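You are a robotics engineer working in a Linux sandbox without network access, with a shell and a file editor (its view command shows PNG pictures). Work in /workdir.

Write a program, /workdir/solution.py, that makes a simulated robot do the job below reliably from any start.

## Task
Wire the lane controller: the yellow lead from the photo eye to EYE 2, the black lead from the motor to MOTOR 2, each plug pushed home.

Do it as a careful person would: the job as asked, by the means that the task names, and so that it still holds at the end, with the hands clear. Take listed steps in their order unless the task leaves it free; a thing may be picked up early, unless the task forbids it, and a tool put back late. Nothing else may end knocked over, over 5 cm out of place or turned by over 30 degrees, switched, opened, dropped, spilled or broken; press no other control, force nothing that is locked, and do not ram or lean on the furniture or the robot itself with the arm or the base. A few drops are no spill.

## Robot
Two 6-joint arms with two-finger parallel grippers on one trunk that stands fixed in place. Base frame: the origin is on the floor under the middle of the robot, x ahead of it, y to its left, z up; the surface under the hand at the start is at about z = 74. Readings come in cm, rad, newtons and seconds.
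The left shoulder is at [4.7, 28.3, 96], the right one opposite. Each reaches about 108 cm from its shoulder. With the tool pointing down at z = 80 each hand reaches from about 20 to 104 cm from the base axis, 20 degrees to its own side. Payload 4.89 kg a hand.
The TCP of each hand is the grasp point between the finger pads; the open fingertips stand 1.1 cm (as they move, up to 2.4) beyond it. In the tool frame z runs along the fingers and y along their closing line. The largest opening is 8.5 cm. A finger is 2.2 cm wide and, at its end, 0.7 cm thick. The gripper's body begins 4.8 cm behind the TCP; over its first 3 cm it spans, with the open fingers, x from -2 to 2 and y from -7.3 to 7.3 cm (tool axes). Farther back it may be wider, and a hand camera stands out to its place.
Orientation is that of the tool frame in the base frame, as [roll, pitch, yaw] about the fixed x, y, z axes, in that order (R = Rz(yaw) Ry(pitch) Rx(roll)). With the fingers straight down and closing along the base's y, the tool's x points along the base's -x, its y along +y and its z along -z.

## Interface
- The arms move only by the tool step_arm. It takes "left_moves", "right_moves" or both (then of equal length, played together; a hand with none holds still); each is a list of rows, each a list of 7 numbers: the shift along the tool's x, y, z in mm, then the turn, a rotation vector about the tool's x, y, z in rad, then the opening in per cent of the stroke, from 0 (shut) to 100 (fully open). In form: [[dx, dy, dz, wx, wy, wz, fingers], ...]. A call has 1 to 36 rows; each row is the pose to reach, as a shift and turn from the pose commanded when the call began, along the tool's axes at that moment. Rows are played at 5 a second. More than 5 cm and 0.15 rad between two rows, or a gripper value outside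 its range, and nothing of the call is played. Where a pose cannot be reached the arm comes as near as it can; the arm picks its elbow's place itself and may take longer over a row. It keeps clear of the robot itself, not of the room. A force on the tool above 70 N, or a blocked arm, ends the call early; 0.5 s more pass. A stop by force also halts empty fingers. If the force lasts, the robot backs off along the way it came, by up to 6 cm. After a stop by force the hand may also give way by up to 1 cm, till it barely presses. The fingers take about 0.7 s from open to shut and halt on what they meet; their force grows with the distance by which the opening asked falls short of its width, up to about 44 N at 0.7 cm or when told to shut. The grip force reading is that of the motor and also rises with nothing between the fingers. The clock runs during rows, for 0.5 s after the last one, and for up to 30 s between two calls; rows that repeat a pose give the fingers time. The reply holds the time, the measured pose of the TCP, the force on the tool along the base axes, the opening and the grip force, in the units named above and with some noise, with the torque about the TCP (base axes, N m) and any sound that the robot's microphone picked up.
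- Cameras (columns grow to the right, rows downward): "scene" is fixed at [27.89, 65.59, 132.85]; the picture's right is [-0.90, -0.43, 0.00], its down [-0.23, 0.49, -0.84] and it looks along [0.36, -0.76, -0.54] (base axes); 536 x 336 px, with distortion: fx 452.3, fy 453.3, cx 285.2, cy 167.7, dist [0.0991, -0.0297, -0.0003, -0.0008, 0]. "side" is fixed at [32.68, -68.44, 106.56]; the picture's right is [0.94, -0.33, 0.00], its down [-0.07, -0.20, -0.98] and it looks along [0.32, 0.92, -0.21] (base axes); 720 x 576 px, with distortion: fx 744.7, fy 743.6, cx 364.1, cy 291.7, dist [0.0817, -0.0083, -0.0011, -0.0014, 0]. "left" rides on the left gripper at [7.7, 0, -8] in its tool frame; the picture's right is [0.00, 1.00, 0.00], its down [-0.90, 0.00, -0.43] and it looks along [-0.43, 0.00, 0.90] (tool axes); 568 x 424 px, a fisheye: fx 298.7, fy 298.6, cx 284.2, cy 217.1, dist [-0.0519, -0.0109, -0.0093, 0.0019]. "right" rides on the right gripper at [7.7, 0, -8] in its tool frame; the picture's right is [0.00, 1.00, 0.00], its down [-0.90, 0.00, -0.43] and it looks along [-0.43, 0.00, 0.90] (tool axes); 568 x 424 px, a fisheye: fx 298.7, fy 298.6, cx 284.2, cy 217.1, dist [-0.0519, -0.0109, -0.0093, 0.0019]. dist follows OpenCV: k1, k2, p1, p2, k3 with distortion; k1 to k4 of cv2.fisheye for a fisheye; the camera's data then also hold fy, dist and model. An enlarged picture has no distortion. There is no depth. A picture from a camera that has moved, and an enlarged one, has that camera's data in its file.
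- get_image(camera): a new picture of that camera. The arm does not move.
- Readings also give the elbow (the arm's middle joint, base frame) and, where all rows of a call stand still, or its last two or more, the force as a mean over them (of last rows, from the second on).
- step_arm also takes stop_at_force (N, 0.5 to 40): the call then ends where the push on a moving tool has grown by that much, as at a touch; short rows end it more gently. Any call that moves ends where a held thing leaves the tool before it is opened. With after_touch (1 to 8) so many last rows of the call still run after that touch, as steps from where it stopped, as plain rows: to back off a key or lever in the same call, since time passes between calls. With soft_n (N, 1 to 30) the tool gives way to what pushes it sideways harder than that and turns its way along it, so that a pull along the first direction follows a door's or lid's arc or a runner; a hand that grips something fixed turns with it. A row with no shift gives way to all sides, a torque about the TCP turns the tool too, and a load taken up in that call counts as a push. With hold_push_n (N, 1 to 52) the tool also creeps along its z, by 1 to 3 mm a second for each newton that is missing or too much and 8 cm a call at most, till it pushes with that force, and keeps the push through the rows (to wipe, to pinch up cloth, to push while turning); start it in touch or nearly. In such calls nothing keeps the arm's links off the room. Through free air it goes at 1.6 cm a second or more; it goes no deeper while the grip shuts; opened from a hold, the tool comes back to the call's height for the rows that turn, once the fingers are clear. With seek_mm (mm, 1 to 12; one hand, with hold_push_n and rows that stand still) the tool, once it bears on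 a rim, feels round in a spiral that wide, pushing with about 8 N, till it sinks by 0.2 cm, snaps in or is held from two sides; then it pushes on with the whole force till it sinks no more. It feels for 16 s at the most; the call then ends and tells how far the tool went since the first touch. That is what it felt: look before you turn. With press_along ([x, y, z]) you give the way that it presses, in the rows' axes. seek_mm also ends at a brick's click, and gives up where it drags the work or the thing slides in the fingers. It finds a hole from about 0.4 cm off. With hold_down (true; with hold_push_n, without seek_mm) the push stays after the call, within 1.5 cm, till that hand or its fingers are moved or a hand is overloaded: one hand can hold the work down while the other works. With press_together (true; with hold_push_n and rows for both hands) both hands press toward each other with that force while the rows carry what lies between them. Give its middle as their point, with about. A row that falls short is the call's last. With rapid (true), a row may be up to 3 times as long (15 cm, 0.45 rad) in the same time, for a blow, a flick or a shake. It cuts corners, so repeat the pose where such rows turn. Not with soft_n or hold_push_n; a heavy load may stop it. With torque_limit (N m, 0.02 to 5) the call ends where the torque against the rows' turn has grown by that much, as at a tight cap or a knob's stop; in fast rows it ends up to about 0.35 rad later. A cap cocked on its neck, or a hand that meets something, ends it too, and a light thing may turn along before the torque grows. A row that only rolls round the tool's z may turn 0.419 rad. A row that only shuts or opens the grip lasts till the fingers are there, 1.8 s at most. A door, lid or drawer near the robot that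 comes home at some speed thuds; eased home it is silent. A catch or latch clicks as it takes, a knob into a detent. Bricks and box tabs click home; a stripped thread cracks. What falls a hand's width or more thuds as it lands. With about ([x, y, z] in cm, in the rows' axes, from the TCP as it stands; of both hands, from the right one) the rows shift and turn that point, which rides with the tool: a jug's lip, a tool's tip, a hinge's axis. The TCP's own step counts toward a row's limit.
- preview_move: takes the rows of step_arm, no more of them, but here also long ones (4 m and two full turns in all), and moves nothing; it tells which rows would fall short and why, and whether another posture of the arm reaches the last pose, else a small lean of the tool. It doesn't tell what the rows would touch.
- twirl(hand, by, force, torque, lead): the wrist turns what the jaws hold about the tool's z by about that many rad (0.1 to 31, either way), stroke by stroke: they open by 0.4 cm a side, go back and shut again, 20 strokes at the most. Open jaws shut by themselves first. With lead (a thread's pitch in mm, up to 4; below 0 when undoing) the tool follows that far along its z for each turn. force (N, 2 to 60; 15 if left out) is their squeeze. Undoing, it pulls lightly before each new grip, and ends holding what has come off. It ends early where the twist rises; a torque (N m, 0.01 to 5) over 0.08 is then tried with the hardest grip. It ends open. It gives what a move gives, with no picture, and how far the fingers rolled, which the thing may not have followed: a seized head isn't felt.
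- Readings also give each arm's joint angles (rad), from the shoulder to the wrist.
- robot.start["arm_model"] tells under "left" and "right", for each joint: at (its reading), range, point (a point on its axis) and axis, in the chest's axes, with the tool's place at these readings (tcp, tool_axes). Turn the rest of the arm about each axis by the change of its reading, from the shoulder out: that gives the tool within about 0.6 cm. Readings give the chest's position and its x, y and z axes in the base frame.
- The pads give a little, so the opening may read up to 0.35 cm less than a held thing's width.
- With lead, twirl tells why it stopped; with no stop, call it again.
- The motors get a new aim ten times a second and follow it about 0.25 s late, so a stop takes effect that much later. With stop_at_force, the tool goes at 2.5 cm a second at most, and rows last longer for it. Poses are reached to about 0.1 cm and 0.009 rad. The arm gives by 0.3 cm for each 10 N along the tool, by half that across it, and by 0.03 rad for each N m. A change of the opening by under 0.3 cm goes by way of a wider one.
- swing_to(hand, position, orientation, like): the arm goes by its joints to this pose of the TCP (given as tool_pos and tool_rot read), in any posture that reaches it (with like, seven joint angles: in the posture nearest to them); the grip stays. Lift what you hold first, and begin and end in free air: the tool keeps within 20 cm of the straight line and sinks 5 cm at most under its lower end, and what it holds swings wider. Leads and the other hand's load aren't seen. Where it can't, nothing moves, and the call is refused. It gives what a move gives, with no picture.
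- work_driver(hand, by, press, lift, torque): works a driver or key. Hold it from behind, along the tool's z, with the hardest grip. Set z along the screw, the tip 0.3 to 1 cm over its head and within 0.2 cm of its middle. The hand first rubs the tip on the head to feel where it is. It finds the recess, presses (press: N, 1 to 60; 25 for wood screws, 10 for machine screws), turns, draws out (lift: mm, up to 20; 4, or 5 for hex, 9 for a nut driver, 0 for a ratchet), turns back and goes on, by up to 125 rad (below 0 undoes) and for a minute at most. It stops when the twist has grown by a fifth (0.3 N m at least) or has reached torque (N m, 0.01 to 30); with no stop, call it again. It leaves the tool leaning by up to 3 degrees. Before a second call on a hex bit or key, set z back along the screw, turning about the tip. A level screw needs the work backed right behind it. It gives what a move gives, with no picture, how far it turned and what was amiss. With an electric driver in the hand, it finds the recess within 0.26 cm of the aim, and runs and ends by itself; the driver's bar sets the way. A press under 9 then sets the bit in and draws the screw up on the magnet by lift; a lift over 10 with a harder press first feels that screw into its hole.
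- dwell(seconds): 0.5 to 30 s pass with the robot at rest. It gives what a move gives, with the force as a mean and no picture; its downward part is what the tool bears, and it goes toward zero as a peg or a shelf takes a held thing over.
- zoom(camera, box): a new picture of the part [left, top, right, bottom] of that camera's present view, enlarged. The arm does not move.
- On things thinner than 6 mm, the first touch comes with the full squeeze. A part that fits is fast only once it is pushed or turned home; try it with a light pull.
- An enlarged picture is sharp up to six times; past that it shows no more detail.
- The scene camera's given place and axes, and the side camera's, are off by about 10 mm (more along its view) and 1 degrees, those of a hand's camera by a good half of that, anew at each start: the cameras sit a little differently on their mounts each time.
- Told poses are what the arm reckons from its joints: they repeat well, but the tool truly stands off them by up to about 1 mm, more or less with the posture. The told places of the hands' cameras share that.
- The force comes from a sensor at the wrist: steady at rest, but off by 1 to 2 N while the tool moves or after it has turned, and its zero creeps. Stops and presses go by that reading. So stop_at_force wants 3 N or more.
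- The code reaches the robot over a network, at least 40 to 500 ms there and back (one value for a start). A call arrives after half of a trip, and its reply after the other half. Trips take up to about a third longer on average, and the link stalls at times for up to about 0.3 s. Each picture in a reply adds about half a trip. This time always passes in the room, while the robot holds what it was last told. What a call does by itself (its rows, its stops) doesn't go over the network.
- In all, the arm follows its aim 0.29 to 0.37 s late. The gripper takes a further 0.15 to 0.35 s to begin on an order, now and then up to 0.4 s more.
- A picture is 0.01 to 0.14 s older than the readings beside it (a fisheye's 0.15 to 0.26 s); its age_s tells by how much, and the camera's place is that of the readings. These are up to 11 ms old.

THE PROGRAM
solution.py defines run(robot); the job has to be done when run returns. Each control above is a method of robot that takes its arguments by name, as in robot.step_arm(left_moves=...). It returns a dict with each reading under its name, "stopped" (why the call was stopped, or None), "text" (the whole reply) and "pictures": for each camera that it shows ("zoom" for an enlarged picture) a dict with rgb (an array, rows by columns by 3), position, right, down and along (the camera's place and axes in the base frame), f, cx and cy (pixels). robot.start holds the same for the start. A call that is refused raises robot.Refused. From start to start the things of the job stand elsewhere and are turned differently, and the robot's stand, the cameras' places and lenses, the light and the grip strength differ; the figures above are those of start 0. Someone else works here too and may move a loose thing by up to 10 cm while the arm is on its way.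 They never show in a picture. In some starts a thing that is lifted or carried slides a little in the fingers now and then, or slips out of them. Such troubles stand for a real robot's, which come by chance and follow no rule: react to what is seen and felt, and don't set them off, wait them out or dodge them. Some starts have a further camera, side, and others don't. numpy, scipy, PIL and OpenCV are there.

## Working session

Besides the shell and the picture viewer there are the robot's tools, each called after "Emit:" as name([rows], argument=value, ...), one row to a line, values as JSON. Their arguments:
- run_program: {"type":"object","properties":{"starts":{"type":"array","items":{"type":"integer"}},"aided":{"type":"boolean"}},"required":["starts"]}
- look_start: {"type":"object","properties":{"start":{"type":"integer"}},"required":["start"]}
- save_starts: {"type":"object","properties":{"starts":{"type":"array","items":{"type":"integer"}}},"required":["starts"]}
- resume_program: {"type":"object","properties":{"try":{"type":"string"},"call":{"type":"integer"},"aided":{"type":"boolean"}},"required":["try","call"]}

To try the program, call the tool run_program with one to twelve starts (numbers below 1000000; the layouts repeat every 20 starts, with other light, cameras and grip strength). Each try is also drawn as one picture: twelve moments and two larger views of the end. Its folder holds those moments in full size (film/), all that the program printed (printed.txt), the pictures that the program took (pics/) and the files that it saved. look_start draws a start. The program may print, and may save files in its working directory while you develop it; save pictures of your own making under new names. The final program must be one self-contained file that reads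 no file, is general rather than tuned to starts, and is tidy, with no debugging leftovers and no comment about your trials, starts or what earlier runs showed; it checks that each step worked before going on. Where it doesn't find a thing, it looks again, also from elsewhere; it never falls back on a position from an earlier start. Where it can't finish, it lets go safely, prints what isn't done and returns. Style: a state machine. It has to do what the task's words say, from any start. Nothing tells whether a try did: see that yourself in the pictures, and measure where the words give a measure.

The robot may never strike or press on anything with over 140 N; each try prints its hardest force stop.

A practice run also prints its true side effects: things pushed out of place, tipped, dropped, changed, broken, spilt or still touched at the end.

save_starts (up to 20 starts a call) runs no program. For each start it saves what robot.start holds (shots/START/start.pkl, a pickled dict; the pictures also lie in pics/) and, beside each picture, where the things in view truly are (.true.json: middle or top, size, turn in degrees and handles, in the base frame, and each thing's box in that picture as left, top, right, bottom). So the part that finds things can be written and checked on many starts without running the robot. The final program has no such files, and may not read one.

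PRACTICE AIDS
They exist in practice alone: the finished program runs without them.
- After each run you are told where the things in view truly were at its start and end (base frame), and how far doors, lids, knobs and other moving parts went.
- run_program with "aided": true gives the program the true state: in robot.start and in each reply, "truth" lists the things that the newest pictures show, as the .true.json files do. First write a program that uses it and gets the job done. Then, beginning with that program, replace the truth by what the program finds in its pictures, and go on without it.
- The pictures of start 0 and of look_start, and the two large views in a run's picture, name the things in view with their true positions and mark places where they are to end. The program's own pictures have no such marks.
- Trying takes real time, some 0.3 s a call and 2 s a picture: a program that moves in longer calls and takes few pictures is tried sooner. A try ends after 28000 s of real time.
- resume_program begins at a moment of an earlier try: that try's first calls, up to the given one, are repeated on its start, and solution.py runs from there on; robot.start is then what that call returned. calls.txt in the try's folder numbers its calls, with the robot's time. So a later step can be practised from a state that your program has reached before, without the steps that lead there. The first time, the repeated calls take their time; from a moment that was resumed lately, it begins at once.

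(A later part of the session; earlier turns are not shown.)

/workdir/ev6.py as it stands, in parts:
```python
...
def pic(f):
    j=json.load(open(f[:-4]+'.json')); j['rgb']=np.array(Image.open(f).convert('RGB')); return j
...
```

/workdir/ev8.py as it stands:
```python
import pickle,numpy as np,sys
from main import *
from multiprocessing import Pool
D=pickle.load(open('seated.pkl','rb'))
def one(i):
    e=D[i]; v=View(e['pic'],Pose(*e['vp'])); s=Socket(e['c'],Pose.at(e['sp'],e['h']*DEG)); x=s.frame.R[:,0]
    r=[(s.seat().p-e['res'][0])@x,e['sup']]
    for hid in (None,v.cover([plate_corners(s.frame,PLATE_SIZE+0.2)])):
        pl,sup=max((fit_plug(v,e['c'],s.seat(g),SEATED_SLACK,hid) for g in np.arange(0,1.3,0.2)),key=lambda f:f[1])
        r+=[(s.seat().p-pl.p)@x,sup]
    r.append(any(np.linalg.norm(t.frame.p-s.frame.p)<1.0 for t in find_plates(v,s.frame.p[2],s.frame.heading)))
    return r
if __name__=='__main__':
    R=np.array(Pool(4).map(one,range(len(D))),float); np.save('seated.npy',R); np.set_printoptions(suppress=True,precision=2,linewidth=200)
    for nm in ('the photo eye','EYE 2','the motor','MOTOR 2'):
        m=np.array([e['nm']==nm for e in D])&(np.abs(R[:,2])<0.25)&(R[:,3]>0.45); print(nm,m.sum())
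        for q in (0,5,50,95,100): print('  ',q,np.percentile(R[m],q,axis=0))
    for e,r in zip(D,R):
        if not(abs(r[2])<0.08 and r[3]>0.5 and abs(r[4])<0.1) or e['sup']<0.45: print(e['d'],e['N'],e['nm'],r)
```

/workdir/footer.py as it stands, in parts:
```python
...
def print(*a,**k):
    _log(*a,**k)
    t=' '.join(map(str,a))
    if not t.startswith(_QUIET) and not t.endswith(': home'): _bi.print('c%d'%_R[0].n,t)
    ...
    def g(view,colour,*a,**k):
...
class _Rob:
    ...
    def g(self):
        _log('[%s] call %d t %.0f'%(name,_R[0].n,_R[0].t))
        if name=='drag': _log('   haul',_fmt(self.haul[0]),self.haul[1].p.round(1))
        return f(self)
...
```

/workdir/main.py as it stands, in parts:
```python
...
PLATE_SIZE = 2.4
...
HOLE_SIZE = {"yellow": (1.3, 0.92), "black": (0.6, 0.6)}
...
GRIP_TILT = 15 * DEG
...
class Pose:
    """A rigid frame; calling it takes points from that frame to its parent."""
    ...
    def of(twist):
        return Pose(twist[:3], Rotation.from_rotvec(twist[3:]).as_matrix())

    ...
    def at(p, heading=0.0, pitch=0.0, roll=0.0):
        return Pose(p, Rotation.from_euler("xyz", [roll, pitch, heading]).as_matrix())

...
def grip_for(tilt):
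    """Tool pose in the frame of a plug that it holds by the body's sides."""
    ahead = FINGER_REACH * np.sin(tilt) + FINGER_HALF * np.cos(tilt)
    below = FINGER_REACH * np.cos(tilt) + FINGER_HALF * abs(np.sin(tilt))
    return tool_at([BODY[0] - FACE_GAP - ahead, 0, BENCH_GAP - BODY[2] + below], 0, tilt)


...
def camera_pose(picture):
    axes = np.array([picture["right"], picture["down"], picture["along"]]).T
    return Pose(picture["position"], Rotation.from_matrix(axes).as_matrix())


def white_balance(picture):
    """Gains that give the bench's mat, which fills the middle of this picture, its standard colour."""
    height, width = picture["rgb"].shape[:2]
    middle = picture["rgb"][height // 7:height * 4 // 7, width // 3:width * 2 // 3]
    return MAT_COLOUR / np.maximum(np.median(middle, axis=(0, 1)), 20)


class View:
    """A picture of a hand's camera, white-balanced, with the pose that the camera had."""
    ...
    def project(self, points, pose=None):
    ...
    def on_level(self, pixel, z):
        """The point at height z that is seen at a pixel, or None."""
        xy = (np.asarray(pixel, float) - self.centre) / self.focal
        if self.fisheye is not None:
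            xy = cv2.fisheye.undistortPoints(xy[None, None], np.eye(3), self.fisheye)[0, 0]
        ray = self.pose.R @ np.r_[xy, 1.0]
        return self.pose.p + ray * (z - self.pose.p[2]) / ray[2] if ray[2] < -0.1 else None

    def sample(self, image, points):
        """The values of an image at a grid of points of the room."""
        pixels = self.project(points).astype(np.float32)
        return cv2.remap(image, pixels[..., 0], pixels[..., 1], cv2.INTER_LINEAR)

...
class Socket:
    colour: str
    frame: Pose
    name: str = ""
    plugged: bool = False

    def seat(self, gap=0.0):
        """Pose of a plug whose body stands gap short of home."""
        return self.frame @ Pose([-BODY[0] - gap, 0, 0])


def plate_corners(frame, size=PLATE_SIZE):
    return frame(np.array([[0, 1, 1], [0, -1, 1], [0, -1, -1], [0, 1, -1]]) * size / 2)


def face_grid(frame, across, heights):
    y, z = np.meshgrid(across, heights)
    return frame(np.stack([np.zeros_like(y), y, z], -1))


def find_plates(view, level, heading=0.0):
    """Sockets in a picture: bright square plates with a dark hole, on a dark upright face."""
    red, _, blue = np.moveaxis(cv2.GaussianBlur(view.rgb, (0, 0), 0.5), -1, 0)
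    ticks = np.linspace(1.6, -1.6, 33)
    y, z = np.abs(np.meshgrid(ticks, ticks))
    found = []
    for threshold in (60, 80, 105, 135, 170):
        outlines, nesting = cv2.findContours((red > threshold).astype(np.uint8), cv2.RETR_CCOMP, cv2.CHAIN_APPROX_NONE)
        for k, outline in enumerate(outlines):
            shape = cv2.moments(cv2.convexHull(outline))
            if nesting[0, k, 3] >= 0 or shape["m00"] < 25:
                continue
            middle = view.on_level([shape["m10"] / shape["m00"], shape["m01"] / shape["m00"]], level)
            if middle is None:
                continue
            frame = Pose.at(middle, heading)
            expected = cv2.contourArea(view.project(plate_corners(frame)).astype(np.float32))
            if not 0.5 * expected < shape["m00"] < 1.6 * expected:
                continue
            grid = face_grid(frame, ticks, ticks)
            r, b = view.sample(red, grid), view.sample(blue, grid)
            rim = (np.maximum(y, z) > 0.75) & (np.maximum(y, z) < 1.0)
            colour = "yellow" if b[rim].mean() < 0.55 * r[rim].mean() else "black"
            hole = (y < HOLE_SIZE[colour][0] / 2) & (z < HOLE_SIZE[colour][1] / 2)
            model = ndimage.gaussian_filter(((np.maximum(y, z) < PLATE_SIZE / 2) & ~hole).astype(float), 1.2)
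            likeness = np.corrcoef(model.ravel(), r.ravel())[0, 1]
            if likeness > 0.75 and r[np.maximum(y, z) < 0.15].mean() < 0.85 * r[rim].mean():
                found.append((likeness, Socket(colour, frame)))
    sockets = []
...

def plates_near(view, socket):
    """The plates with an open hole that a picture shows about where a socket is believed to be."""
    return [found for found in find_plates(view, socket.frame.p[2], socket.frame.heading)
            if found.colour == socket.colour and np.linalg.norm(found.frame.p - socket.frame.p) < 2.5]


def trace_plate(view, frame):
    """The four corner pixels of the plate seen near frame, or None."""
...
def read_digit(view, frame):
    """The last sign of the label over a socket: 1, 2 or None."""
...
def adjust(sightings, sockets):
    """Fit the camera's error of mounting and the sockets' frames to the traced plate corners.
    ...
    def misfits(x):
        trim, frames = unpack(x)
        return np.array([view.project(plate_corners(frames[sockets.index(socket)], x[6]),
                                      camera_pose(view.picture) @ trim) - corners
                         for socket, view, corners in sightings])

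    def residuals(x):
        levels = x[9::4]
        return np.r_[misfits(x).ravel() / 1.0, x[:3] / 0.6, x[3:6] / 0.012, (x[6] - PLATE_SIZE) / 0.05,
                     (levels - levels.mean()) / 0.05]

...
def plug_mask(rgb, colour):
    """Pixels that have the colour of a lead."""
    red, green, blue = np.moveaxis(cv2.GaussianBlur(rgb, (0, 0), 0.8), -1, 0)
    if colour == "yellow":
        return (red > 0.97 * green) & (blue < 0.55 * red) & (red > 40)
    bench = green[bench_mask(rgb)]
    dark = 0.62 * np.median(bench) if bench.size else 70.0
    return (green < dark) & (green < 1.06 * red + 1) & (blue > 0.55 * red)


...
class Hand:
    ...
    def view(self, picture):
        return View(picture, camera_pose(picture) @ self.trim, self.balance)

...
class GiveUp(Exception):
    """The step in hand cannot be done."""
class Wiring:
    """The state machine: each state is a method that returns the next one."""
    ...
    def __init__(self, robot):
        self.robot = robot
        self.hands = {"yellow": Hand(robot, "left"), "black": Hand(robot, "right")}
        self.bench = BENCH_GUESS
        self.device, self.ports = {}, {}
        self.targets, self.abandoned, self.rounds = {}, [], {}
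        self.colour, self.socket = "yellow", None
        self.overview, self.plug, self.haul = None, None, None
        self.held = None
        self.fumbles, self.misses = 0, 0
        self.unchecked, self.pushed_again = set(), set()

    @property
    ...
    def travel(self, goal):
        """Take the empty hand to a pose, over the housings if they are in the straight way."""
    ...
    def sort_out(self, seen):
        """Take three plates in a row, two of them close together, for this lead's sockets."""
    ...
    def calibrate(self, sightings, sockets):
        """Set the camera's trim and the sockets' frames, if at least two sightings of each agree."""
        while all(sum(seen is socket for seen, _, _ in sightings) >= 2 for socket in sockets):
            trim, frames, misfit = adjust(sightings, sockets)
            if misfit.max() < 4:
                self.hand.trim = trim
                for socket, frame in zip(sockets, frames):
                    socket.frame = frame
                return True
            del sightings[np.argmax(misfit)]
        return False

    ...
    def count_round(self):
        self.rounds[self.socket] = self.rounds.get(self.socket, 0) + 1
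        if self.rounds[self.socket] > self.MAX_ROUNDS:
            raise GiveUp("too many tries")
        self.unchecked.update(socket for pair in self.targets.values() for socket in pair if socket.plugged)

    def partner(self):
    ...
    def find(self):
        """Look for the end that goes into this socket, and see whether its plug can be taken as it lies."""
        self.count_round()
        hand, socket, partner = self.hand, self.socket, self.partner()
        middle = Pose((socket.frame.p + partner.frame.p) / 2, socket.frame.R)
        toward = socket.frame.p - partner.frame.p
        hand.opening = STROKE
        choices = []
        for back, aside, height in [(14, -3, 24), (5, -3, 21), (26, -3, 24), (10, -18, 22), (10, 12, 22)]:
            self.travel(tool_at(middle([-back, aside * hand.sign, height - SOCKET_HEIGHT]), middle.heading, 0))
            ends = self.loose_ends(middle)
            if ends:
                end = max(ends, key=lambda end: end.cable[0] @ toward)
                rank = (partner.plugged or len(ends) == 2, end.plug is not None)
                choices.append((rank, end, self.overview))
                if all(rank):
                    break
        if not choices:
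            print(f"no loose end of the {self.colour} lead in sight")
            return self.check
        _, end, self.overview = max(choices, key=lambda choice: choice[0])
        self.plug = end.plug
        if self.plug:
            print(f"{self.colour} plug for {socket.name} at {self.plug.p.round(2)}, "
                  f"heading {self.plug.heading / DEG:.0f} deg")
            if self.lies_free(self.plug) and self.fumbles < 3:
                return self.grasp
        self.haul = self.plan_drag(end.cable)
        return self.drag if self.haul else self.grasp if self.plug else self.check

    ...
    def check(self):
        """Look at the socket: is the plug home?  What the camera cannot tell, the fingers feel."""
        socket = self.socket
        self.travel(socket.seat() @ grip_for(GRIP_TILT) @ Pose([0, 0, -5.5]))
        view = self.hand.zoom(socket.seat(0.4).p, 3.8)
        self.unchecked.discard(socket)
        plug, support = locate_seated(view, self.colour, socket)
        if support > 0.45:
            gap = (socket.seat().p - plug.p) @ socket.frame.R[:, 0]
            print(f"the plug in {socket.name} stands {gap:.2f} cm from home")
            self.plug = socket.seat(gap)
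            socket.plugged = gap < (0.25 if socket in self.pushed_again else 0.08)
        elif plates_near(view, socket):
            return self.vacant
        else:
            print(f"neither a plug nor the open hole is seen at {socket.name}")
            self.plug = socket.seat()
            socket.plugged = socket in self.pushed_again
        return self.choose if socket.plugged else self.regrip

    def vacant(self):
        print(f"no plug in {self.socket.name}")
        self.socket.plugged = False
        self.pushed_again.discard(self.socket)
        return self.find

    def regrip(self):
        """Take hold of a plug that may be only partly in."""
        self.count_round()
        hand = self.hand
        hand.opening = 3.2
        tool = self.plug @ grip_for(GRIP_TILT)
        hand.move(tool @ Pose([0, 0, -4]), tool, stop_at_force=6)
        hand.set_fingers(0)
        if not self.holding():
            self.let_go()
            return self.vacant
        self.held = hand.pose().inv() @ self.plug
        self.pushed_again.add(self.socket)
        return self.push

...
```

```bash
cd /workdir && python3 - <<'EOF'
import glob,re,numpy as np
T={}
for f in sorted(glob.glob('runs/*/log.txt')):
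    s=f.split('start')[1].split('/')[0]
    for k,m in enumerate(re.findall(r'adjust trim \[(.*?)\] \[(.*?)\]',open(f).read())[:2]): T[s,k]=np.array((m[0]+' '+m[1]).split(),float)
A=np.array(list(T.values())); np.set_printoptions(precision=2,suppress=True); print(len(A),'sd',A.std(0),'mean',A.mean(0),'min',A.min(0),'max',A.max(0))
EOF
grep -h "socket of" runs/02[89]*/log.txt | awk '{print $(NF-3)}' | sort | uniq -c | tr '\n' ' '
```

```text
110 sd [0.36 0.31 0.62 0.39 0.4  0.38] mean [-0.02 -0.03 -0.04 -0.04 -0.03 -0.01] min [-0.82 -0.73 -1.87 -0.96 -1.1  -0.99] max [1.2  0.83 1.43 0.96 1.25 0.95]
      1 77.76],       2 77.79],       3 77.81],       2 77.83],       2 77.84],       1 77.85],       2 77.86],       5 77.87],       2 77.88],       2 77.89],       1 77.91],       2 77.92],       3 77.93],       4 77.94],       8 77.95],       4 77.96],       3 77.97],       3 77.98],       4 77.99],       1 78.01],       4 78.02],       3 78.03],       2 78.04],       6 78.05],       2 78.06],       3 78.07],       2 78.08],       2 78.09],       2 78.12],       1 78.15],       1 78.16],       2 78.17],       1 78.19],       1 78.24],       1 78.48],       1 78.51],       7 ], 
```

```bash
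cd /workdir && python3 - <<'EOF'
s=open('main.py').read()
s=s.replace('''            if not 0.5 * expected < shape["m00"] < 1.6 * expected:
                continue
            grid = face_grid(frame, ticks, ticks)
''','''            scale = np.sqrt(shape["m00"] / expected)
            if not 0.7 < scale < 1.35:
                continue
            grid = face_grid(frame, scale * ticks, scale * ticks)
''')
s=s.replace("expected = cv2.contourArea(view.project(plate_corners(frame)).astype(np.float32))","expected = cv2.contourArea(view.project(plate_corners(frame)).astype(np.float32)) + 1e-6")
s=s.replace("return (red > 0.97 * green) & (blue < 0.55 * red) & (red > 40)","return (red > 0.85 * green) & (blue < 0.55 * red) & (red > 40)")
s=s.replace("x[:3] / 0.6, x[3:6] / 0.012, (x[6] - PLATE_SIZE) / 0.05,","x[:3] / [0.5, 0.5, 1.0], x[3:6] / 0.012, (x[6] - PLATE_SIZE) / 0.05,").replace("misfits(x).ravel() / 1.0,","misfits(x).ravel(),")
s=s.replace("if at least two sightings of each agree","if at least three sightings of each agree").replace("for seen, _, _ in sightings) >= 2","for seen, _, _ in sightings) >= 3")
open('main.py','w').write(s)
EOF
cat > ev12.py <<'EOF'
"""Replay survey + measure of recorded runs with old and new code."""
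import glob,numpy as np,cv2,sys,importlib
from ev6 import pic
from multiprocessing import Pool
np.set_printoptions(suppress=True,precision=2,linewidth=200)
mods=[importlib.import_module(n) for n in ('main_v7','main')]
def one(d):
    out=[]
    fs=sorted(glob.glob(d+'/pics/*.png')); rest=[f for f in fs if not f.split('/')[-1].startswith('000')]
    if len(rest)<14 or not (rest[0].endswith('right.png') and rest[1].endswith('left.png') and all(f.endswith('zoom.png') for f in rest[2:13])): return d,None
    for M in mods:
        w=M.Wiring.__new__(M.Wiring); w.device={};w.ports={}; r=[]
        for c,side,f in (('black','right',rest[0]),('yellow','left',rest[1])):
            bal=M.white_balance(pic(f'{d}/pics/000_{side}.png')); p=pic(f); w.colour=c
            seen=[s for s in M.find_plates(M.View(p,M.camera_pose(p),bal),78) if s.colour==c]; r+=[len(seen),w.sort_out(seen)]
        if not r[-1]: out.append(r+[0,0,0,0]); continue
        ports,dev=w.ports['yellow'],w.device['yellow']; S=[]
        for k,f in zip(ports*4+[dev]*3,rest[2:13]):
            p=pic(f); v=M.View(p,M.camera_pose(p),bal); near=M.plates_near(v,k); c=M.trace_plate(v,near[0].frame) if near else None
            if c is not None: S.append((k,v,c))
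        t,fr,mis=M.adjust(S,ports+[dev]); out.append(r+[len(S),mis.max(),fr[2].p[2]-78,(fr[2].p[0]-74+2.5)%5-2.5])
    return d,np.array(out,float)
if __name__=='__main__':
    ds={}
    for d in sorted(glob.glob('runs/01[2-9]_*')+glob.glob('runs/02*')+glob.glob('runs/03*')): ds[d.split('start')[1]]=d
    R=[(d,r) for d,r in Pool(2).map(one,list(ds.values())) if r is not None]; print(len(R),len(ds))
    A=np.array([r for _,r in R])
    for k in (0,1): print('mean',A[:,k].mean(0),'min',A[:,k].min(0),'max',A[:,k].max(0),'sd',A[:,k].std(0))
    for d,r in R:
        if (r[:,:5]!=[3,1,3,1,11]).any() or np.abs(r[:,6]).max()>0.25: print(d,r[0],r[1])
EOF
time python3 ev12.py; sed -i 's/    r.append(any(.*/    r.append(len(plates_near(v,s)))/' ev8.py; python3 ev8.py | awk 'NR<25 || / 1\.  \]/ || / 1\. *\]/' | cut -c1-100
```

```text
66 66
mean [ 3.    1.    3.    1.   10.47  0.92  0.06  0.02] min [ 3.    1.    3.    1.    3.    0.13 -0.16 -0.19] max [ 3.    1.    3.    1.   11.    2.58  0.48  0.27] sd [0.   0.   0.   0.   1.67 0.46 0.1  0.09]
mean [2.98 0.98 3.   1.   8.36 0.75 0.06 0.02] min [ 2.    0.    3.    1.    3.    0.1  -0.62 -0.19] max [ 3.    1.    3.    1.   11.    2.59  0.6   0.27] sd [0.12 0.12 0.   0.   3.74 0.59 0.19 0.1 ]
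runs/012_start1003 [ 3.    1.    3.    1.   11.    1.01 -0.03  0.05] [ 3.    1.    3.    1.    5.    0.13 -0.62  0.19]
runs/012_start1004 [ 3.    1.    3.    1.   11.    0.75  0.19 -0.13] [ 3.   1.   3.   1.   3.   0.1  0.2 -0.1]
runs/013_start2009 [3.   1.   3.   1.   3.   0.13 0.11 0.03] [ 2.    0.    3.    1.   11.    0.52 -0.05  0.02]
runs/014_start2015 [3.   1.   3.   1.   7.   0.26 0.12 0.03] [ 3.    1.    3.    1.   11.    0.67  0.2   0.01]
runs/015_start3011 [ 3.    1.    3.    1.   11.    0.89  0.05 -0.08] [ 3.    1.    3.    1.    3.    0.19 -0.02 -0.03]
runs/015_start3013 [ 3.    1.    3.    1.   11.    1.25 -0.02 -0.14] [ 3.    1.    3.    1.    3.    0.25  0.13 -0.16]
runs/016_start4002 [ 3.    1.    3.    1.   11.    0.43  0.28  0.08] [3.   1.   3.   1.   3.   0.16 0.05 0.08]
runs/016_start4003 [ 3.    1.    3.    1.   11.    1.06 -0.01  0.16] [3.   1.   3.   1.   3.   0.22 0.07 0.14]
runs/016_start4004 [ 3.    1.    3.    1.    3.    0.27 -0.16 -0.1 ] [ 3.    1.    3.    1.   11.    2.29  0.21 -0.11]
runs/025_start4007 [ 3.    1.    3.    1.   11.    1.24  0.03 -0.16] [ 3.    1.    3.    1.    3.    0.11 -0.13 -0.17]
runs/016_start4009 [ 3.    1.    3.    1.   11.    0.97  0.07  0.13] [3.   1.   3.   1.   3.   0.16 0.13 0.18]
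runs/016_start4011 [ 3.    1.    3.    1.   11.    1.36  0.04  0.04] [3.   1.   3.   1.   3.   0.14 0.03 0.1 ]
runs/025_start5016 [3.   1.   3.   1.   8.   0.39 0.15 0.09] [3.   1.   3.   1.   3.   0.16 0.6  0.03]
runs/027_start6015 [ 3.    1.    3.    1.    8.    0.53  0.05 -0.09] [ 3.    1.    3.    1.    3.    0.16  0.56 -0.14]
runs/027_start6019 [ 3.    1.    3.    1.   11.    1.3   0.21  0.07] [ 3.    1.    3.    1.    3.    0.14 -0.42  0.15]
runs/028_start7000 [ 3.    1.    3.    1.   11.    0.57  0.01  0.04] [ 3.    1.    3.    1.    3.    0.16 -0.09  0.05]
runs/028_start7007 [ 3.    1.    3.    1.   11.    0.97  0.19  0.13] [3.   1.   3.   1.   3.   0.19 0.29 0.11]
runs/028_start7008 [ 3.    1.    3.    1.   11.    0.54 -0.05  0.08] [3.   1.   3.   1.   3.   0.14 0.29 0.07]
runs/029_start7009 [ 3.    1.    3.    1.   11.    0.85  0.09 -0.05] [ 3.    1.    3.    1.    3.    0.16  0.54 -0.09]
runs/029_start7010 [ 3.    1.    3.    1.   11.    0.64  0.16 -0.02] [ 3.    1.    3.    1.    3.    0.12  0.28 -0.04]
runs/029_start7011 [ 3.    1.    3.    1.   11.    1.01 -0.1  -0.01] [ 3.    1.    3.    1.    3.    0.14 -0.11 -0.01]
runs/029_start7012 [3.   1.   3.   1.   6.   0.31 0.48 0.  ] [ 3.    1.    3.    1.   11.    0.8   0.04  0.05]
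runs/029_start7013 [ 3.    1.    3.    1.    7.    0.39 -0.04 -0.12] [ 3.    1.    3.    1.    3.    0.16  0.28 -0.15]
runs/029_start7015 [ 3.    1.    3.    1.   11.    0.53 -0.02  0.08] [ 3.    1.    3.    1.    3.    0.13 -0.18  0.11]
runs/029_start7017 [ 3.    1.    3.    1.   11.    0.78  0.05  0.14] [ 3.    1.    3.    1.    3.    0.12 -0.17  0.14]
runs/029_start7019 [ 3.    1.    3.    1.   11.    0.96  0.3   0.08] [3.   1.   3.   1.   3.   0.21 0.39 0.07]
the photo eye 84
   0 [-0.09  0.3  -0.09  0.55 -0.09  0.77  0.  ]
   5 [-0.05  0.56 -0.05  0.6  -0.05  0.86  0.  ]
   50 [-0.    0.77 -0.    0.77  0.    0.95  0.  ]
   95 [0.08 0.85 0.08 0.85 0.08 0.97 0.  ]
   100 [0.13 0.86 0.13 0.86 0.13 0.97 0.  ]
EYE 2 72
   0 [-0.06  0.61 -0.06  0.61 -0.06  0.85  0.  ]
   5 [-0.05  0.62 -0.05  0.62 -0.05  0.9   0.  ]
   50 [-0.    0.74 -0.    0.74  0.    0.95  0.  ]
   95 [0.06 0.85 0.07 0.85 0.07 0.97 0.  ]
   100 [0.1  0.87 0.1  0.87 0.11 0.98 0.  ]
the motor 72
   0 [-0.16  0.56 -0.09  0.63 -0.1   0.62  0.  ]
   5 [-0.15  0.58 -0.07  0.66 -0.08  0.63  0.  ]
   50 [-0.08  0.64 -0.    0.72 -0.02  0.66  0.  ]
   95 [0.01 0.74 0.07 0.77 0.05 0.7  0.  ]
   100 [0.05 0.78 0.11 0.79 0.08 0.71 0.  ]
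MOTOR 2 42
   0 [-0.18  0.57 -0.11  0.62 -0.08  0.6   0.  ]
   5 [-0.16  0.58 -0.06  0.65 -0.07  0.62  0.  ]
   50 [-0.09  0.64 -0.02  0.7  -0.04  0.65  0.  ]
   95 [-0.01  0.72  0.04  0.75  0.01  0.69  0.  ]
   100 [0.02 0.75 0.06 0.77 0.03 0.71 0.  ]
013_start2000 18 EYE 2 [1.11 0.14 1.11 0.14 0.   0.   1.  ]
013_start2000 33 the motor [0.37 0.03 1.31 0.05 0.03 0.02 1.  ]
013_start2000 54 EYE 2 [1.13 0.13 1.13 0.13 0.   0.   1.  ]
013_start2009 18 EYE 2 [1.17 0.14 1.17 0.14 0.   0.   1.  ]
013_start2009 33 the motor [0.26 0.03 1.52 0.14 0.   0.   1.  ]
013_start2009 54 EYE 2 [1.17 0.16 1.18 0.17 1.01 0.02 1.  ]
013_start2011 18 EYE 2 [1.27 0.14 1.27 0.14 0.   0.   1.  ]
013_start2011 35 the motor [0.41 0.03 0.4  0.03 0.05 0.03 1.  ]
013_start2011 58 EYE 2 [ 1.21  0.19  1.22  0.19 -0.56  0.07  1.  ]
013_start2015 18 EYE 2 [1.2  0.14 1.2  0.14 0.   0.   1.  ]
013_start2015 33 the motor [ 0.41  0.04  0.38  0.04 -0.43  0.07  1.  ]
013_start2015 50 MOTOR 2 [1.21 0.33 1.21 0.33 1.09 0.34 1.  ]
013_start2015 67 EYE 2 [1.24 0.19 1.23 0.2  0.59 0.08 1.  ]
026_start1014 16 EYE 2 [1.12 0.14 1.12 0.14 0.   0.   1.  ]
026_start1014 51 EYE 2 [1.14 0.14 1.14 0.15 0.   0.   1.  ]
026_start2000 16 EYE 2 [1.08 0.13 1.08 0.14 0.   0.   1.  ]
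026_start2000 51 EYE 2 [1.09 0.16 1.09 0.16 1.19 0.02 1.  ]
real	1m47.333s
user	3m7.503s
sys	0m3.491s
```

```bash
cd /workdir && python3 - <<'EOF'
s=open('main.py').read()
old=s[s.index('def find_plates('):s.index('def plates_near(')]
new='''def match_plate(view, image, frame, scale):
    """How much an image looks like a bright plate with a dark hole at a frame, and for which lead."""
    ticks = np.linspace(1.6, -1.6, 33)
    y, z = np.abs(np.meshgrid(ticks, ticks))
    ring = np.maximum(y, z)
    red, _, blue = np.moveaxis(view.sample(image, face_grid(frame, scale * ticks, scale * ticks)), -1, 0)
    rim = (ring > 0.75) & (ring < 1.0)
    colour = "yellow" if blue[rim].mean() < 0.55 * red[rim].mean() else "black"
    if red[ring < 0.15].mean() >= 0.85 * red[rim].mean():
        return 0.0, colour
    hole = (y < HOLE_SIZE[colour][0] / 2) & (z < HOLE_SIZE[colour][1] / 2)
    model = ndimage.gaussian_filter(((ring < PLATE_SIZE / 2) & ~hole).astype(float), 1.2)
    return np.corrcoef(model.ravel(), red.ravel())[0, 1], colour


def find_plates(view, level, heading=0.0):
    """The open sockets in a picture: bright square plates on a dark upright face."""
    image = cv2.GaussianBlur(view.rgb, (0, 0), 0.5)
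    found = []
    for threshold in (60, 80, 105, 135, 170):
        bright = (image[..., 0] > threshold).astype(np.uint8)
        outlines, nesting = cv2.findContours(bright, cv2.RETR_CCOMP, cv2.CHAIN_APPROX_NONE)
        for k, outline in enumerate(outlines):
            shape = cv2.moments(cv2.convexHull(outline))
            if nesting[0, k, 3] >= 0 or shape["m00"] < 25:
                continue
            middle = view.on_level([shape["m10"] / shape["m00"], shape["m01"] / shape["m00"]], level)
            if middle is None:
                continue
            frame = Pose.at(middle, heading)
            expected = cv2.contourArea(view.project(plate_corners(frame)).astype(np.float32))
            if not 0.5 * expected < shape["m00"] < 1.8 * expected:
                continue
            scales = (1.0, np.sqrt(shape["m00"] / expected))
            likeness, colour = max(match_plate(view, image, frame, scale) for scale in scales)
            if likeness > 0.75:
                found.append((likeness, Socket(colour, frame)))
    sockets = []
    for _, socket in sorted(found, key=lambda item: -item[0]):
        if all(np.linalg.norm(socket.frame.p - other.frame.p) > 2.5 for other in sockets):
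            sockets.append(socket)
    return sockets


'''
open('main.py','w').write(s.replace(old,new))
e=open('ev12.py').read()
e=e.replace("        for k,f in zip(ports*4+[dev]*3,rest[2:13]):","        p=pic(rest[2]); v=M.View(p,M.camera_pose(p)); ports=sorted(ports,key=lambda k:np.linalg.norm(v.project(k.frame.p)-284))\n        for k,f in zip(ports*4+[dev]*3,rest[2:13]):")
e=e.replace("r+=[len(seen),w.sort_out(seen)]","r+=[len(seen),w.sort_out(seen)]")
open('ev12.py','w').write(e)
EOF
time python3 ev12.py
```

```text
66 66
mean [ 3.    1.    3.    1.   10.71  0.96  0.06  0.02] min [ 3.    1.    3.    1.    6.    0.26 -0.16 -0.19] max [ 3.    1.    3.    1.   11.    2.58  0.48  0.27] sd [0.   0.   0.   0.   1.03 0.48 0.1  0.09]
mean [ 3.    1.    3.    1.   11.    0.99  0.05  0.02] min [ 3.    1.    3.    1.   11.    0.35 -0.16 -0.19] max [ 3.    1.    3.    1.   11.    2.59  0.3   0.27] sd [0.   0.   0.   0.   0.   0.46 0.09 0.09]
runs/014_start2015 [3.   1.   3.   1.   7.   0.26 0.12 0.03] [ 3.    1.    3.    1.   11.    0.67  0.2   0.01]
runs/016_start4002 [ 3.    1.    3.    1.   11.    0.43  0.28  0.08] [ 3.    1.    3.    1.   11.    0.43  0.28  0.08]
runs/025_start5016 [3.   1.   3.   1.   8.   0.39 0.15 0.09] [ 3.    1.    3.    1.   11.    0.35  0.16  0.06]
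runs/027_start6015 [ 3.    1.    3.    1.    8.    0.53  0.05 -0.09] [ 3.    1.    3.    1.   11.    0.51  0.05 -0.09]
runs/029_start7012 [3.   1.   3.   1.   6.   0.31 0.48 0.  ] [ 3.    1.    3.    1.   11.    0.8   0.04  0.05]
runs/029_start7013 [ 3.    1.    3.    1.    7.    0.39 -0.04 -0.12] [ 3.    1.    3.    1.   11.    1.12 -0.04 -0.17]
runs/029_start7019 [ 3.    1.    3.    1.   11.    0.96  0.3   0.08] [ 3.    1.    3.    1.   11.    0.96  0.3   0.08]
real	1m54.621s
user	3m18.195s
sys	0m3.758s
```

```bash
cd /workdir && cat > ev13.py <<'EOF'
"""Survey + measure with extra mount error and degraded pictures."""
import glob,numpy as np,cv2,sys
from ev6 import pic
import main as M
from main import *
from multiprocessing import Pool
np.set_printoptions(suppress=True,precision=2,linewidth=200)
def one(d):
    rng=np.random.default_rng(int(d.split('start')[1])+int(sys.argv[1]))
    fs=sorted(glob.glob(d+'/pics/*.png')); rest=[f for f in fs if not f.split('/')[-1].startswith('000')]
    r=[]
    for c,side,f in (('black','right',rest[0]),('yellow','left',rest[1])):
        err=Pose.of(rng.normal(size=6)*[.4,.4,.7,.007,.007,.007]); gain=np.exp(rng.normal()*.15+rng.normal(size=3)*.05); blur=rng.uniform(.1,.7); noise=rng.uniform(0,4)
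        def P(f):
            p=pic(f); q=camera_pose(p)@err; p.update(position=q.p,right=q.R[:,0],down=q.R[:,1],along=q.R[:,2])
            im=cv2.GaussianBlur(p['rgb']*gain,(0,0),blur); p['rgb']=np.clip(im+rng.normal(size=im.shape)*noise,0,255).astype(np.uint8); return p
        bal=white_balance(P(f'{d}/pics/000_{side}.png')); V=lambda p:View(p,camera_pose(p),bal)
        w=Wiring.__new__(Wiring); w.device={};w.ports={}; w.colour=c
        seen=[s for s in find_plates(V(P(f)),78) if s.colour==c]; ok=w.sort_out(seen); r+=[len(seen),ok]
        z=[k for k in range(2,len(rest)-11) if all(g.endswith('zoom.png') for g in rest[k:k+11])]
        if not ok or not z: r+=[0,0,0,0,0]; continue
        z=rest[2:13] if c=='yellow' else rest[z[-1]:z[-1]+11]
        ports,dev=w.ports[c],w.device[c]; S=[]; v=V(P(z[0])); ports=sorted(ports,key=lambda k:np.linalg.norm(v.project(k.frame.p)-284))
        for k,f in zip(ports*4+[dev]*3,z):
            v=V(P(f)); near=plates_near(v,k); cs=trace_plate(v,near[0].frame) if near else None
            if cs is not None: S.append((k,v,cs))
        if len(S)<4: r+=[len(S),0,0,0,0]; continue
        t,fr,mis=adjust(S,ports+[dev])
        tw=[sum({1:-1,2:1,None:0}[read_digit(View(v.picture,camera_pose(v.picture)@t,bal),fr[i])] for k,v,_ in S if k is ports[i]) for i in (0,1)]
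        r+=[len(S),mis.max(),fr[2].p[2]-78,(fr[2].p[0]-74+2.5)%5-2.5,abs(tw[0]-tw[1])]
    return d,np.array(r,float)
if __name__=='__main__':
    R=Pool(2).map(one,sorted(glob.glob('runs/02[789]_*')+glob.glob('runs/016_*'))); A=np.array([r for _,r in R])
    print(len(A),'mean',A.mean(0),'\nmin',A.min(0),'\nmax',A.max(0))
    for d,r in R:
        if (r[[0,1,2,7,8,9]]!=[3,1,11]*2).any() or min(r[6],r[13])<4: print(d,r)
EOF
time python3 ev13.py 1
```

```text
48 mean [ 3.    1.   10.73  1.09 -0.09 -0.01  7.6   3.    1.   10.92  0.98  0.06  0.01  7.9 ] 
min [ 3.    1.    0.    0.   -0.24 -0.2   0.    3.    1.    9.    0.44 -0.16 -0.17  5.  ] 
max [ 3.    1.   11.    2.97  0.06  0.23  8.    3.    1.   11.    2.26  0.3   0.19  8.  ]
runs/027_start6012 [ 3.    1.    0.    0.    0.    0.    0.    3.    1.   11.    1.1  -0.02  0.04  8.  ]
runs/027_start6018 [ 3.    1.    9.    1.18 -0.03  0.    6.    3.    1.   11.    0.56 -0.05  0.11  8.  ]
runs/027_start6023 [ 3.    1.   11.    0.71 -0.05 -0.17  6.    3.    1.   10.    0.62  0.04 -0.09  8.  ]
runs/028_start7003 [ 3.    1.   11.    1.43 -0.08 -0.15  4.    3.    1.    9.    0.52 -0.01 -0.04  7.  ]
runs/029_start7009 [ 3.    1.   11.    1.09 -0.05 -0.12  8.    3.    1.   10.    0.78  0.11 -0.08  8.  ]
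real	1m41.667s
user	3m1.324s
sys	0m5.240s
```

```bash
cd /workdir && ls runs/027_start6012/pics/*.png | sed 's/.*\///; s/.png//' | tr '\n' ' '; echo; cat runs/027_start6012/printed.txt | cut -c1-110
cat >> faults.py <<'EOF'
_ls=locate_seated; _pn=plates_near; _W=[None]
def locate_seated(v,c,s):
    r=_ls(v,c,s)
    if s.name in FAULTS.get('blind',()): print('FAULT blind'); return r[0],0.0
    return r
def plates_near(v,s):
    return [] if s.name in FAULTS.get('blind',()) else _pn(v,s)
EOF
(cat main.py footer.py faults.py; echo "FAULTS=dict(miss=('the motor',),half=('the photo eye','MOTOR 2'),drop=('EYE 2',),blind=('EYE 2','the motor'),pull=True)") > solution.py; python3 -c "import solution"
```

```text
000_left 000_right 000_scene 000_side 003_right 007_left 010_zoom 011_zoom 013_zoom 014_zoom 017_zoom 018_zoom 020_zoom 021_zoom 022_zoom 025_zoom 027_zoom 030_left 031_zoom 032_zoom 034_zoom 038_zoom 041_zoom 043_zoom 056_zoom 059_left 060_zoom 062_zoom 066_zoom 069_zoom 071_zoom 084_zoom 088_zoom 089_zoom 092_zoom 093_zoom 095_zoom 096_zoom 099_zoom 100_zoom 101_zoom 103_zoom 105_zoom 108_right 109_zoom 110_zoom 112_zoom 116_zoom 118_zoom 121_zoom 133_zoom 134_zoom 144_zoom 147_right 148_zoom 150_zoom 153_zoom 156_zoom 158_zoom 170_zoom 172_zoom 175_zoom 176_zoom 187_zoom 189_zoom 192_zoom 194_zoom 
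socket of the photo eye at [79.04 23.85 77.99], heading 0.0 deg
socket of EYE 2 at [78.98  3.34 78.03], heading -0.1 deg
yellow plug for the photo eye at [68.22 20.27 74.78], heading -33 deg
pushed with 24 N to 0.09 cm from home, and it snapped in
the plug in the photo eye stands 0.08 cm from home
yellow plug for EYE 2 at [59.74  6.81 74.8 ], heading -49 deg
pushed with 23 N to 0.04 cm from home, and it snapped in
the plug in EYE 2 stands 0.02 cm from home
socket of the motor at [ 79.13 -25.1   77.76], heading 0.3 deg
socket of MOTOR 2 at [79.06 -8.92 77.79], heading 0.2 deg
black plug for the motor at [ 64.47 -27.39  74.52], heading -13 deg
pushed with 25 N to -0.00 cm from home, and it snapped in
the plug in the motor stands 0.14 cm from home
pushed with 23 N to 0.12 cm from home
the plug in the motor stands -0.04 cm from home
black plug for MOTOR 2 at [68.64 -9.79 74.58], heading -2 deg
pushed with 22 N to -0.04 cm from home, and it snapped in
the plug in MOTOR 2 stands -0.06 cm from home
the plug in the motor stands -0.00 cm from home
the plug in the photo eye stands 0.09 cm from home
pushed with 22 N to 0.06 cm from home
the plug in the photo eye stands 0.08 cm from home
the plug in EYE 2 stands 0.05 cm from home
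the plug in the motor stands -0.04 cm from home
the plug in MOTOR 2 stands -0.03 cm from home
yellow plug in the photo eye: home
yellow plug in EYE 2: home
black plug in the motor: home
black plug in MOTOR 2: home
```

Emit:
run_program(starts=[7012,7001,7013], aided=true)

```text
start 7012: the program ran to its end; ended at 357 s after 206 calls; force stops 0; side effects: none; picture: runs/030_start7012/film.png
truly, at the start (base frame, cm): yellow lead middle [55.5, 19.1, 74.3]; yellow plug middle [68.2, 20.4, 74.8], turned -123.0 degrees; yellow plug middle [59.5, 7.0, 74.8], turned -123.0 degrees; black lead middle [56.6, -16.3, 74.3]; black plug middle [64.2, -27.3, 74.8], turned -103.0 degrees; black plug middle [68.3, -9.8, 74.8], turned -103.0 degrees
truly, at the end (base frame, cm): yellow lead middle [66.9, 15.5, 75.3]; yellow plug middle [77.5, 24.0, 78.0], turned -90.0 degrees; yellow plug middle [75.2, 4.2, 74.8], turned -108.0 degrees; black lead middle [67.5, -16.9, 76.0]; black plug middle [77.4, -25.0, 78.0], turned -90.0 degrees; black plug middle [77.4, -8.8, 78.0], turned -90.0 degrees
c34 FAULT half
c61 FAULT drop
c64 the plug left the fingers
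c68 FAULT blind
c68 neither a plug nor the open hole is seen at EYE 2
c72 no plug in EYE 2
c94 FAULT blind
c94 neither a plug nor the open hole is seen at EYE 2
c105 FAULT blind
c105 neither a plug nor the open hole is seen at EYE 2
c134 FAULT miss
c136 the plug slid in the fingers on its way to the hole
c150 FAULT blind
c150 neither a plug nor the open hole is seen at the motor
c163 FAULT blind
c163 neither a plug nor the open hole is seen at the motor
c173 FAULT half
c191 FAULT pull
c202 FAULT blind
c202 neither a plug nor the open hole is seen at EYE 2
c205 FAULT blind
c205 neither a plug nor the open hole is seen at the motor

start 7001: the program ran to its end; ended at 352 s after 201 calls; force stops 0; side effects: none; picture: runs/030_start7001/film.png
truly, at the start (base frame, cm): yellow lead middle [56.3, 14.0, 74.3]; yellow plug middle [63.9, 24.3, 74.8], turned -75.0 degrees; yellow plug middle [68.0, 8.8, 74.8], turned -75.0 degrees; black lead middle [55.5, -10.3, 74.3]; black plug middle [68.5, -13.3, 74.8], turned -61.0 degrees; black plug middle [59.9, 2.4, 74.8], turned -61.0 degrees
truly, at the end (base frame, cm): yellow lead middle [62.0, 21.1, 75.3]; yellow plug middle [72.5, 29.0, 78.0], turned -90.0 degrees; yellow plug middle [70.9, 12.1, 74.8], turned -94.0 degrees; black lead middle [62.5, -11.9, 76.0]; black plug middle [72.4, -20.0, 78.0], turned -90.0 degrees; black plug middle [72.4, -3.8, 78.0], turned -90.0 degrees
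c34 FAULT half
c61 FAULT drop
c64 the plug left the fingers
c68 FAULT blind
c68 neither a plug nor the open hole is seen at EYE 2
c72 no plug in EYE 2
c94 FAULT blind
c94 neither a plug nor the open hole is seen at EYE 2
c103 FAULT blind
c103 neither a plug nor the open hole is seen at EYE 2
c132 FAULT miss
c134 the plug slid in the fingers on its way to the hole
c148 FAULT blind
c148 neither a plug nor the open hole is seen at the motor
c157 FAULT blind
c157 neither a plug nor the open hole is seen at the motor
c167 FAULT half
c186 FAULT pull
c197 FAULT blind
c197 neither a plug nor the open hole is seen at EYE 2
c200 FAULT blind
c200 neither a plug nor the open hole is seen at the motor

start 7013: the program ran to its end; ended at 463 s after 223 calls; force stops 0; side effects: none; picture: runs/030_start7013/film.png
truly, at the start (base frame, cm): yellow lead middle [71.0, 13.2, 74.3]; yellow plug middle [82.7, 18.3, 74.8], turned -105.0 degrees; yellow plug middle [78.5, 2.9, 74.8], turned -105.0 degrees; black lead middle [63.7, -9.3, 74.3]; black plug middle [76.5, -13.2, 74.8], turned -65.0 degrees; black plug middle [69.0, 3.1, 74.8], turned -65.0 degrees
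truly, at the end (base frame, cm): yellow lead middle [72.1, 15.3, 75.3]; yellow plug middle [82.5, 24.0, 78.0], turned -90.0 degrees; yellow plug middle [80.4, 4.2, 74.8], turned -105.0 degrees; black lead middle [72.5, -16.9, 75.9]; black plug middle [82.4, -25.0, 78.0], turned -90.0 degrees; black plug middle [82.4, -8.8, 78.0], turned -90.0 degrees
c27 drawing the yellow lead into the open
c29 stopped: stopped in row 21 (left hand): the force on the tool changed by as much as was asked; the commanded 
c45 FAULT half
c72 FAULT drop
c75 the plug left the fingers
c79 FAULT blind
c79 neither a plug nor the open hole is seen at EYE 2
c83 no plug in EYE 2
c106 FAULT blind
c106 neither a plug nor the open hole is seen at EYE 2
c118 FAULT blind
c118 neither a plug nor the open hole is seen at EYE 2
c147 FAULT miss
c149 the plug slid in the fingers on its way to the hole
c163 FAULT blind
c163 neither a plug nor the open hole is seen at the motor
c179 FAULT blind
c179 neither a plug nor the open hole is seen at the motor
c189 FAULT half
c208 FAULT pull
c219 FAULT blind
c219 neither a plug nor the open hole is seen at EYE 2
c222 FAULT blind
c222 neither a plug nor the open hole is seen at the motor
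```

```bash
cd /workdir && python3 - <<'EOF'
s=open('main.py').read()
def rep(a,b):
    global s
    assert s.count(a)==1,(s.count(a),a); s=s.replace(a,b)
rep('''    plugged: bool = False
''','''    plugged: bool = False
    doubtful_gap: float = 0.08  # a plug that seems to stand out by more is pushed again
''')
rep("        self.unchecked, self.pushed_again = set(), set()\n","        self.unchecked, self.felt = set(), False\n")
rep('''            raise GiveUp("too many tries")
        self.unchecked.update(socket for pair in self.targets.values() for socket in pair if socket.plugged)
''','''            raise GiveUp("too many tries")
''')
rep('''        self.count_round()
        hand, socket, partner = self.hand, self.socket, self.partner()
''','''        self.count_round()
        self.unchecked.update(other for pair in self.targets.values() for other in pair if other.plugged)
        hand, socket, partner = self.hand, self.socket, self.partner()
''')
rep('''        socket = self.socket
        self.travel(socket.seat() @ grip_for(GRIP_TILT) @ Pose([0, 0, -5.5]))
''','''        socket, felt, self.felt = self.socket, self.felt, False
        self.travel(socket.seat() @ grip_for(GRIP_TILT) @ Pose([0, 0, -5.5]))
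''')
rep("socket.plugged = gap < (0.25 if socket in self.pushed_again else 0.08)","socket.plugged = gap < socket.doubtful_gap")
rep("socket.plugged = socket in self.pushed_again","socket.plugged = felt")
rep('''        self.pushed_again.discard(self.socket)
''','')
rep('''        self.pushed_again.add(self.socket)
''','''        self.felt, self.socket.doubtful_gap = True, 0.25
''')
open('main.py','w').write(s)
EOF
grep -n "pushed_again\|felt" main.py; (cat main.py footer.py faults.py; echo "FAULTS=dict(miss=('the motor',),half=('the photo eye','MOTOR 2'),drop=('EYE 2',),blind=('EYE 2','the motor'),pull=True)") > solution.py; python3 -c "import solution"
```

```text
719:        self.unchecked, self.felt = set(), False
1161:        socket, felt, self.felt = self.socket, self.felt, False
1176:            socket.plugged = felt
1196:        self.felt, self.socket.doubtful_gap = True, 0.25
```

Emit:
run_program(starts=[7012,7001,7013], aided=true)

```text
start 7012: the program ran to its end; ended at 437 s after 248 calls; force stops 0; side effects: none; picture: runs/031_start7012/film.png
truly, at the start (base frame, cm): yellow lead middle [55.5, 19.1, 74.3]; yellow plug middle [68.2, 20.4, 74.8], turned -123.0 degrees; yellow plug middle [59.5, 7.0, 74.8], turned -123.0 degrees; black lead middle [56.6, -16.3, 74.3]; black plug middle [64.2, -27.3, 74.8], turned -103.0 degrees; black plug middle [68.3, -9.8, 74.8], turned -103.0 degrees
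truly, at the end (base frame, cm): yellow lead middle [68.4, 13.8, 76.4]; yellow plug middle [77.5, 24.0, 78.0], turned -90.0 degrees; yellow plug middle [77.5, 3.5, 78.0], turned -90.0 degrees; black lead middle [67.5, -16.9, 76.0]; black plug middle [77.4, -25.0, 78.0], turned -90.0 degrees; black plug middle [77.4, -8.8, 78.0], turned -90.0 degrees
c34 FAULT half
c61 FAULT drop
c64 the plug left the fingers
c68 FAULT blind
c68 neither a plug nor the open hole is seen at EYE 2
c72 no plug in EYE 2
c94 FAULT blind
c94 neither a plug nor the open hole is seen at EYE 2
c103 FAULT blind
c103 neither a plug nor the open hole is seen at EYE 2
c132 FAULT miss
c134 the plug slid in the fingers on its way to the hole
c148 FAULT blind
c148 neither a plug nor the open hole is seen at the motor
c157 FAULT blind
c157 neither a plug nor the open hole is seen at the motor
c167 FAULT half
c185 FAULT pull
c196 FAULT blind
c196 neither a plug nor the open hole is seen at EYE 2
c200 no plug in EYE 2
c222 FAULT blind
c222 neither a plug nor the open hole is seen at EYE 2
c231 FAULT blind
c231 neither a plug nor the open hole is seen at EYE 2
c236 FAULT blind
c236 neither a plug nor the open hole is seen at the motor
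c245 FAULT blind
c245 neither a plug nor the open hole is seen at the motor

start 7001: the program ran to its end; ended at 442 s after 248 calls; force stops 0; side effects: none; picture: runs/031_start7001/film.png
truly, at the start (base frame, cm): yellow lead middle [56.3, 14.0, 74.3]; yellow plug middle [63.9, 24.3, 74.8], turned -75.0 degrees; yellow plug middle [68.0, 8.8, 74.8], turned -75.0 degrees; black lead middle [55.5, -10.3, 74.3]; black plug middle [68.5, -13.3, 74.8], turned -61.0 degrees; black plug middle [59.9, 2.4, 74.8], turned -61.0 degrees
truly, at the end (base frame, cm): yellow lead middle [63.4, 18.7, 76.5]; yellow plug middle [72.5, 29.0, 78.0], turned -90.0 degrees; yellow plug middle [72.5, 8.5, 78.0], turned -90.0 degrees; black lead middle [62.5, -11.9, 76.0]; black plug middle [72.4, -20.0, 78.0], turned -90.0 degrees; black plug middle [72.4, -3.8, 78.0], turned -90.0 degrees
c34 FAULT half
c61 FAULT drop
c64 the plug left the fingers
c68 FAULT blind
c68 neither a plug nor the open hole is seen at EYE 2
c72 no plug in EYE 2
c94 FAULT blind
c94 neither a plug nor the open hole is seen at EYE 2
c103 FAULT blind
c103 neither a plug nor the open hole is seen at EYE 2
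c132 FAULT miss
c134 the plug slid in the fingers on its way to the hole
c148 FAULT blind
c148 neither a plug nor the open hole is seen at the motor
c157 FAULT blind
c157 neither a plug nor the open hole is seen at the motor
c167 FAULT half
c185 FAULT pull
c196 FAULT blind
c196 neither a plug nor the open hole is seen at EYE 2
c200 no plug in EYE 2
c222 FAULT blind
c222 neither a plug nor the open hole is seen at EYE 2
c231 FAULT blind
c231 neither a plug nor the open hole is seen at EYE 2
c236 FAULT blind
c236 neither a plug nor the open hole is seen at the motor
c245 FAULT blind
c245 neither a plug nor the open hole is seen at the motor

start 7013: the program ran to its end; ended at 595 s after 283 calls; force stops 0; side effects: none; picture: runs/031_start7013/film.png
truly, at the start (base frame, cm): yellow lead middle [71.0, 13.2, 74.3]; yellow plug middle [82.7, 18.3, 74.8], turned -105.0 degrees; yellow plug middle [78.5, 2.9, 74.8], turned -105.0 degrees; black lead middle [63.7, -9.3, 74.3]; black plug middle [76.5, -13.2, 74.8], turned -65.0 degrees; black plug middle [69.0, 3.1, 74.8], turned -65.0 degrees
truly, at the end (base frame, cm): yellow lead middle [73.4, 13.7, 76.3]; yellow plug middle [82.5, 24.0, 78.0], turned -90.0 degrees; yellow plug middle [82.5, 3.5, 78.0], turned -90.0 degrees; black lead middle [72.5, -16.9, 75.9]; black plug middle [82.4, -25.0, 78.0], turned -90.0 degrees; black plug middle [82.4, -8.8, 78.0], turned -90.0 degrees
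c27 drawing the yellow lead into the open
c29 stopped: stopped in row 20 (left hand): the force on the tool changed by as much as was asked; the commanded 
c45 FAULT half
c72 stopped: stopped in row 8 (left hand): the held thing left the tool; the commanded pose is now the measured o
c72 the plug left the fingers
c76 FAULT blind
c76 neither a plug nor the open hole is seen at EYE 2
c80 no plug in EYE 2
c89 FAULT drop
c92 the plug left the fingers
c96 FAULT blind
c96 neither a plug nor the open hole is seen at EYE 2
c100 no plug in EYE 2
c122 FAULT blind
c122 neither a plug nor the open hole is seen at EYE 2
c131 FAULT blind
c131 neither a plug nor the open hole is seen at EYE 2
c160 FAULT miss
c162 the plug slid in the fingers on its way to the hole
c176 FAULT blind
c176 neither a plug nor the open hole is seen at the motor
c185 FAULT blind
c185 neither a plug nor the open hole is seen at the motor
c195 FAULT half
c213 FAULT pull
c224 FAULT blind
c224 neither a plug nor the open hole is seen at EYE 2
c228 no plug in EYE 2
c250 FAULT blind
c250 neither a plug nor the open hole is seen at EYE 2
c260 FAULT blind
c260 neither a plug nor the open hole is seen at EYE 2
c265 FAULT blind
c265 neither a plug nor the open hole is seen at the motor
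c280 FAULT blind
c280 neither a plug nor the open hole is seen at the motor
```

```bash
cd /workdir && cp main.py main_v8.py && cat main.py footer.py > solution.py && python3 -c "import solution"
```

```text
(no output)
```

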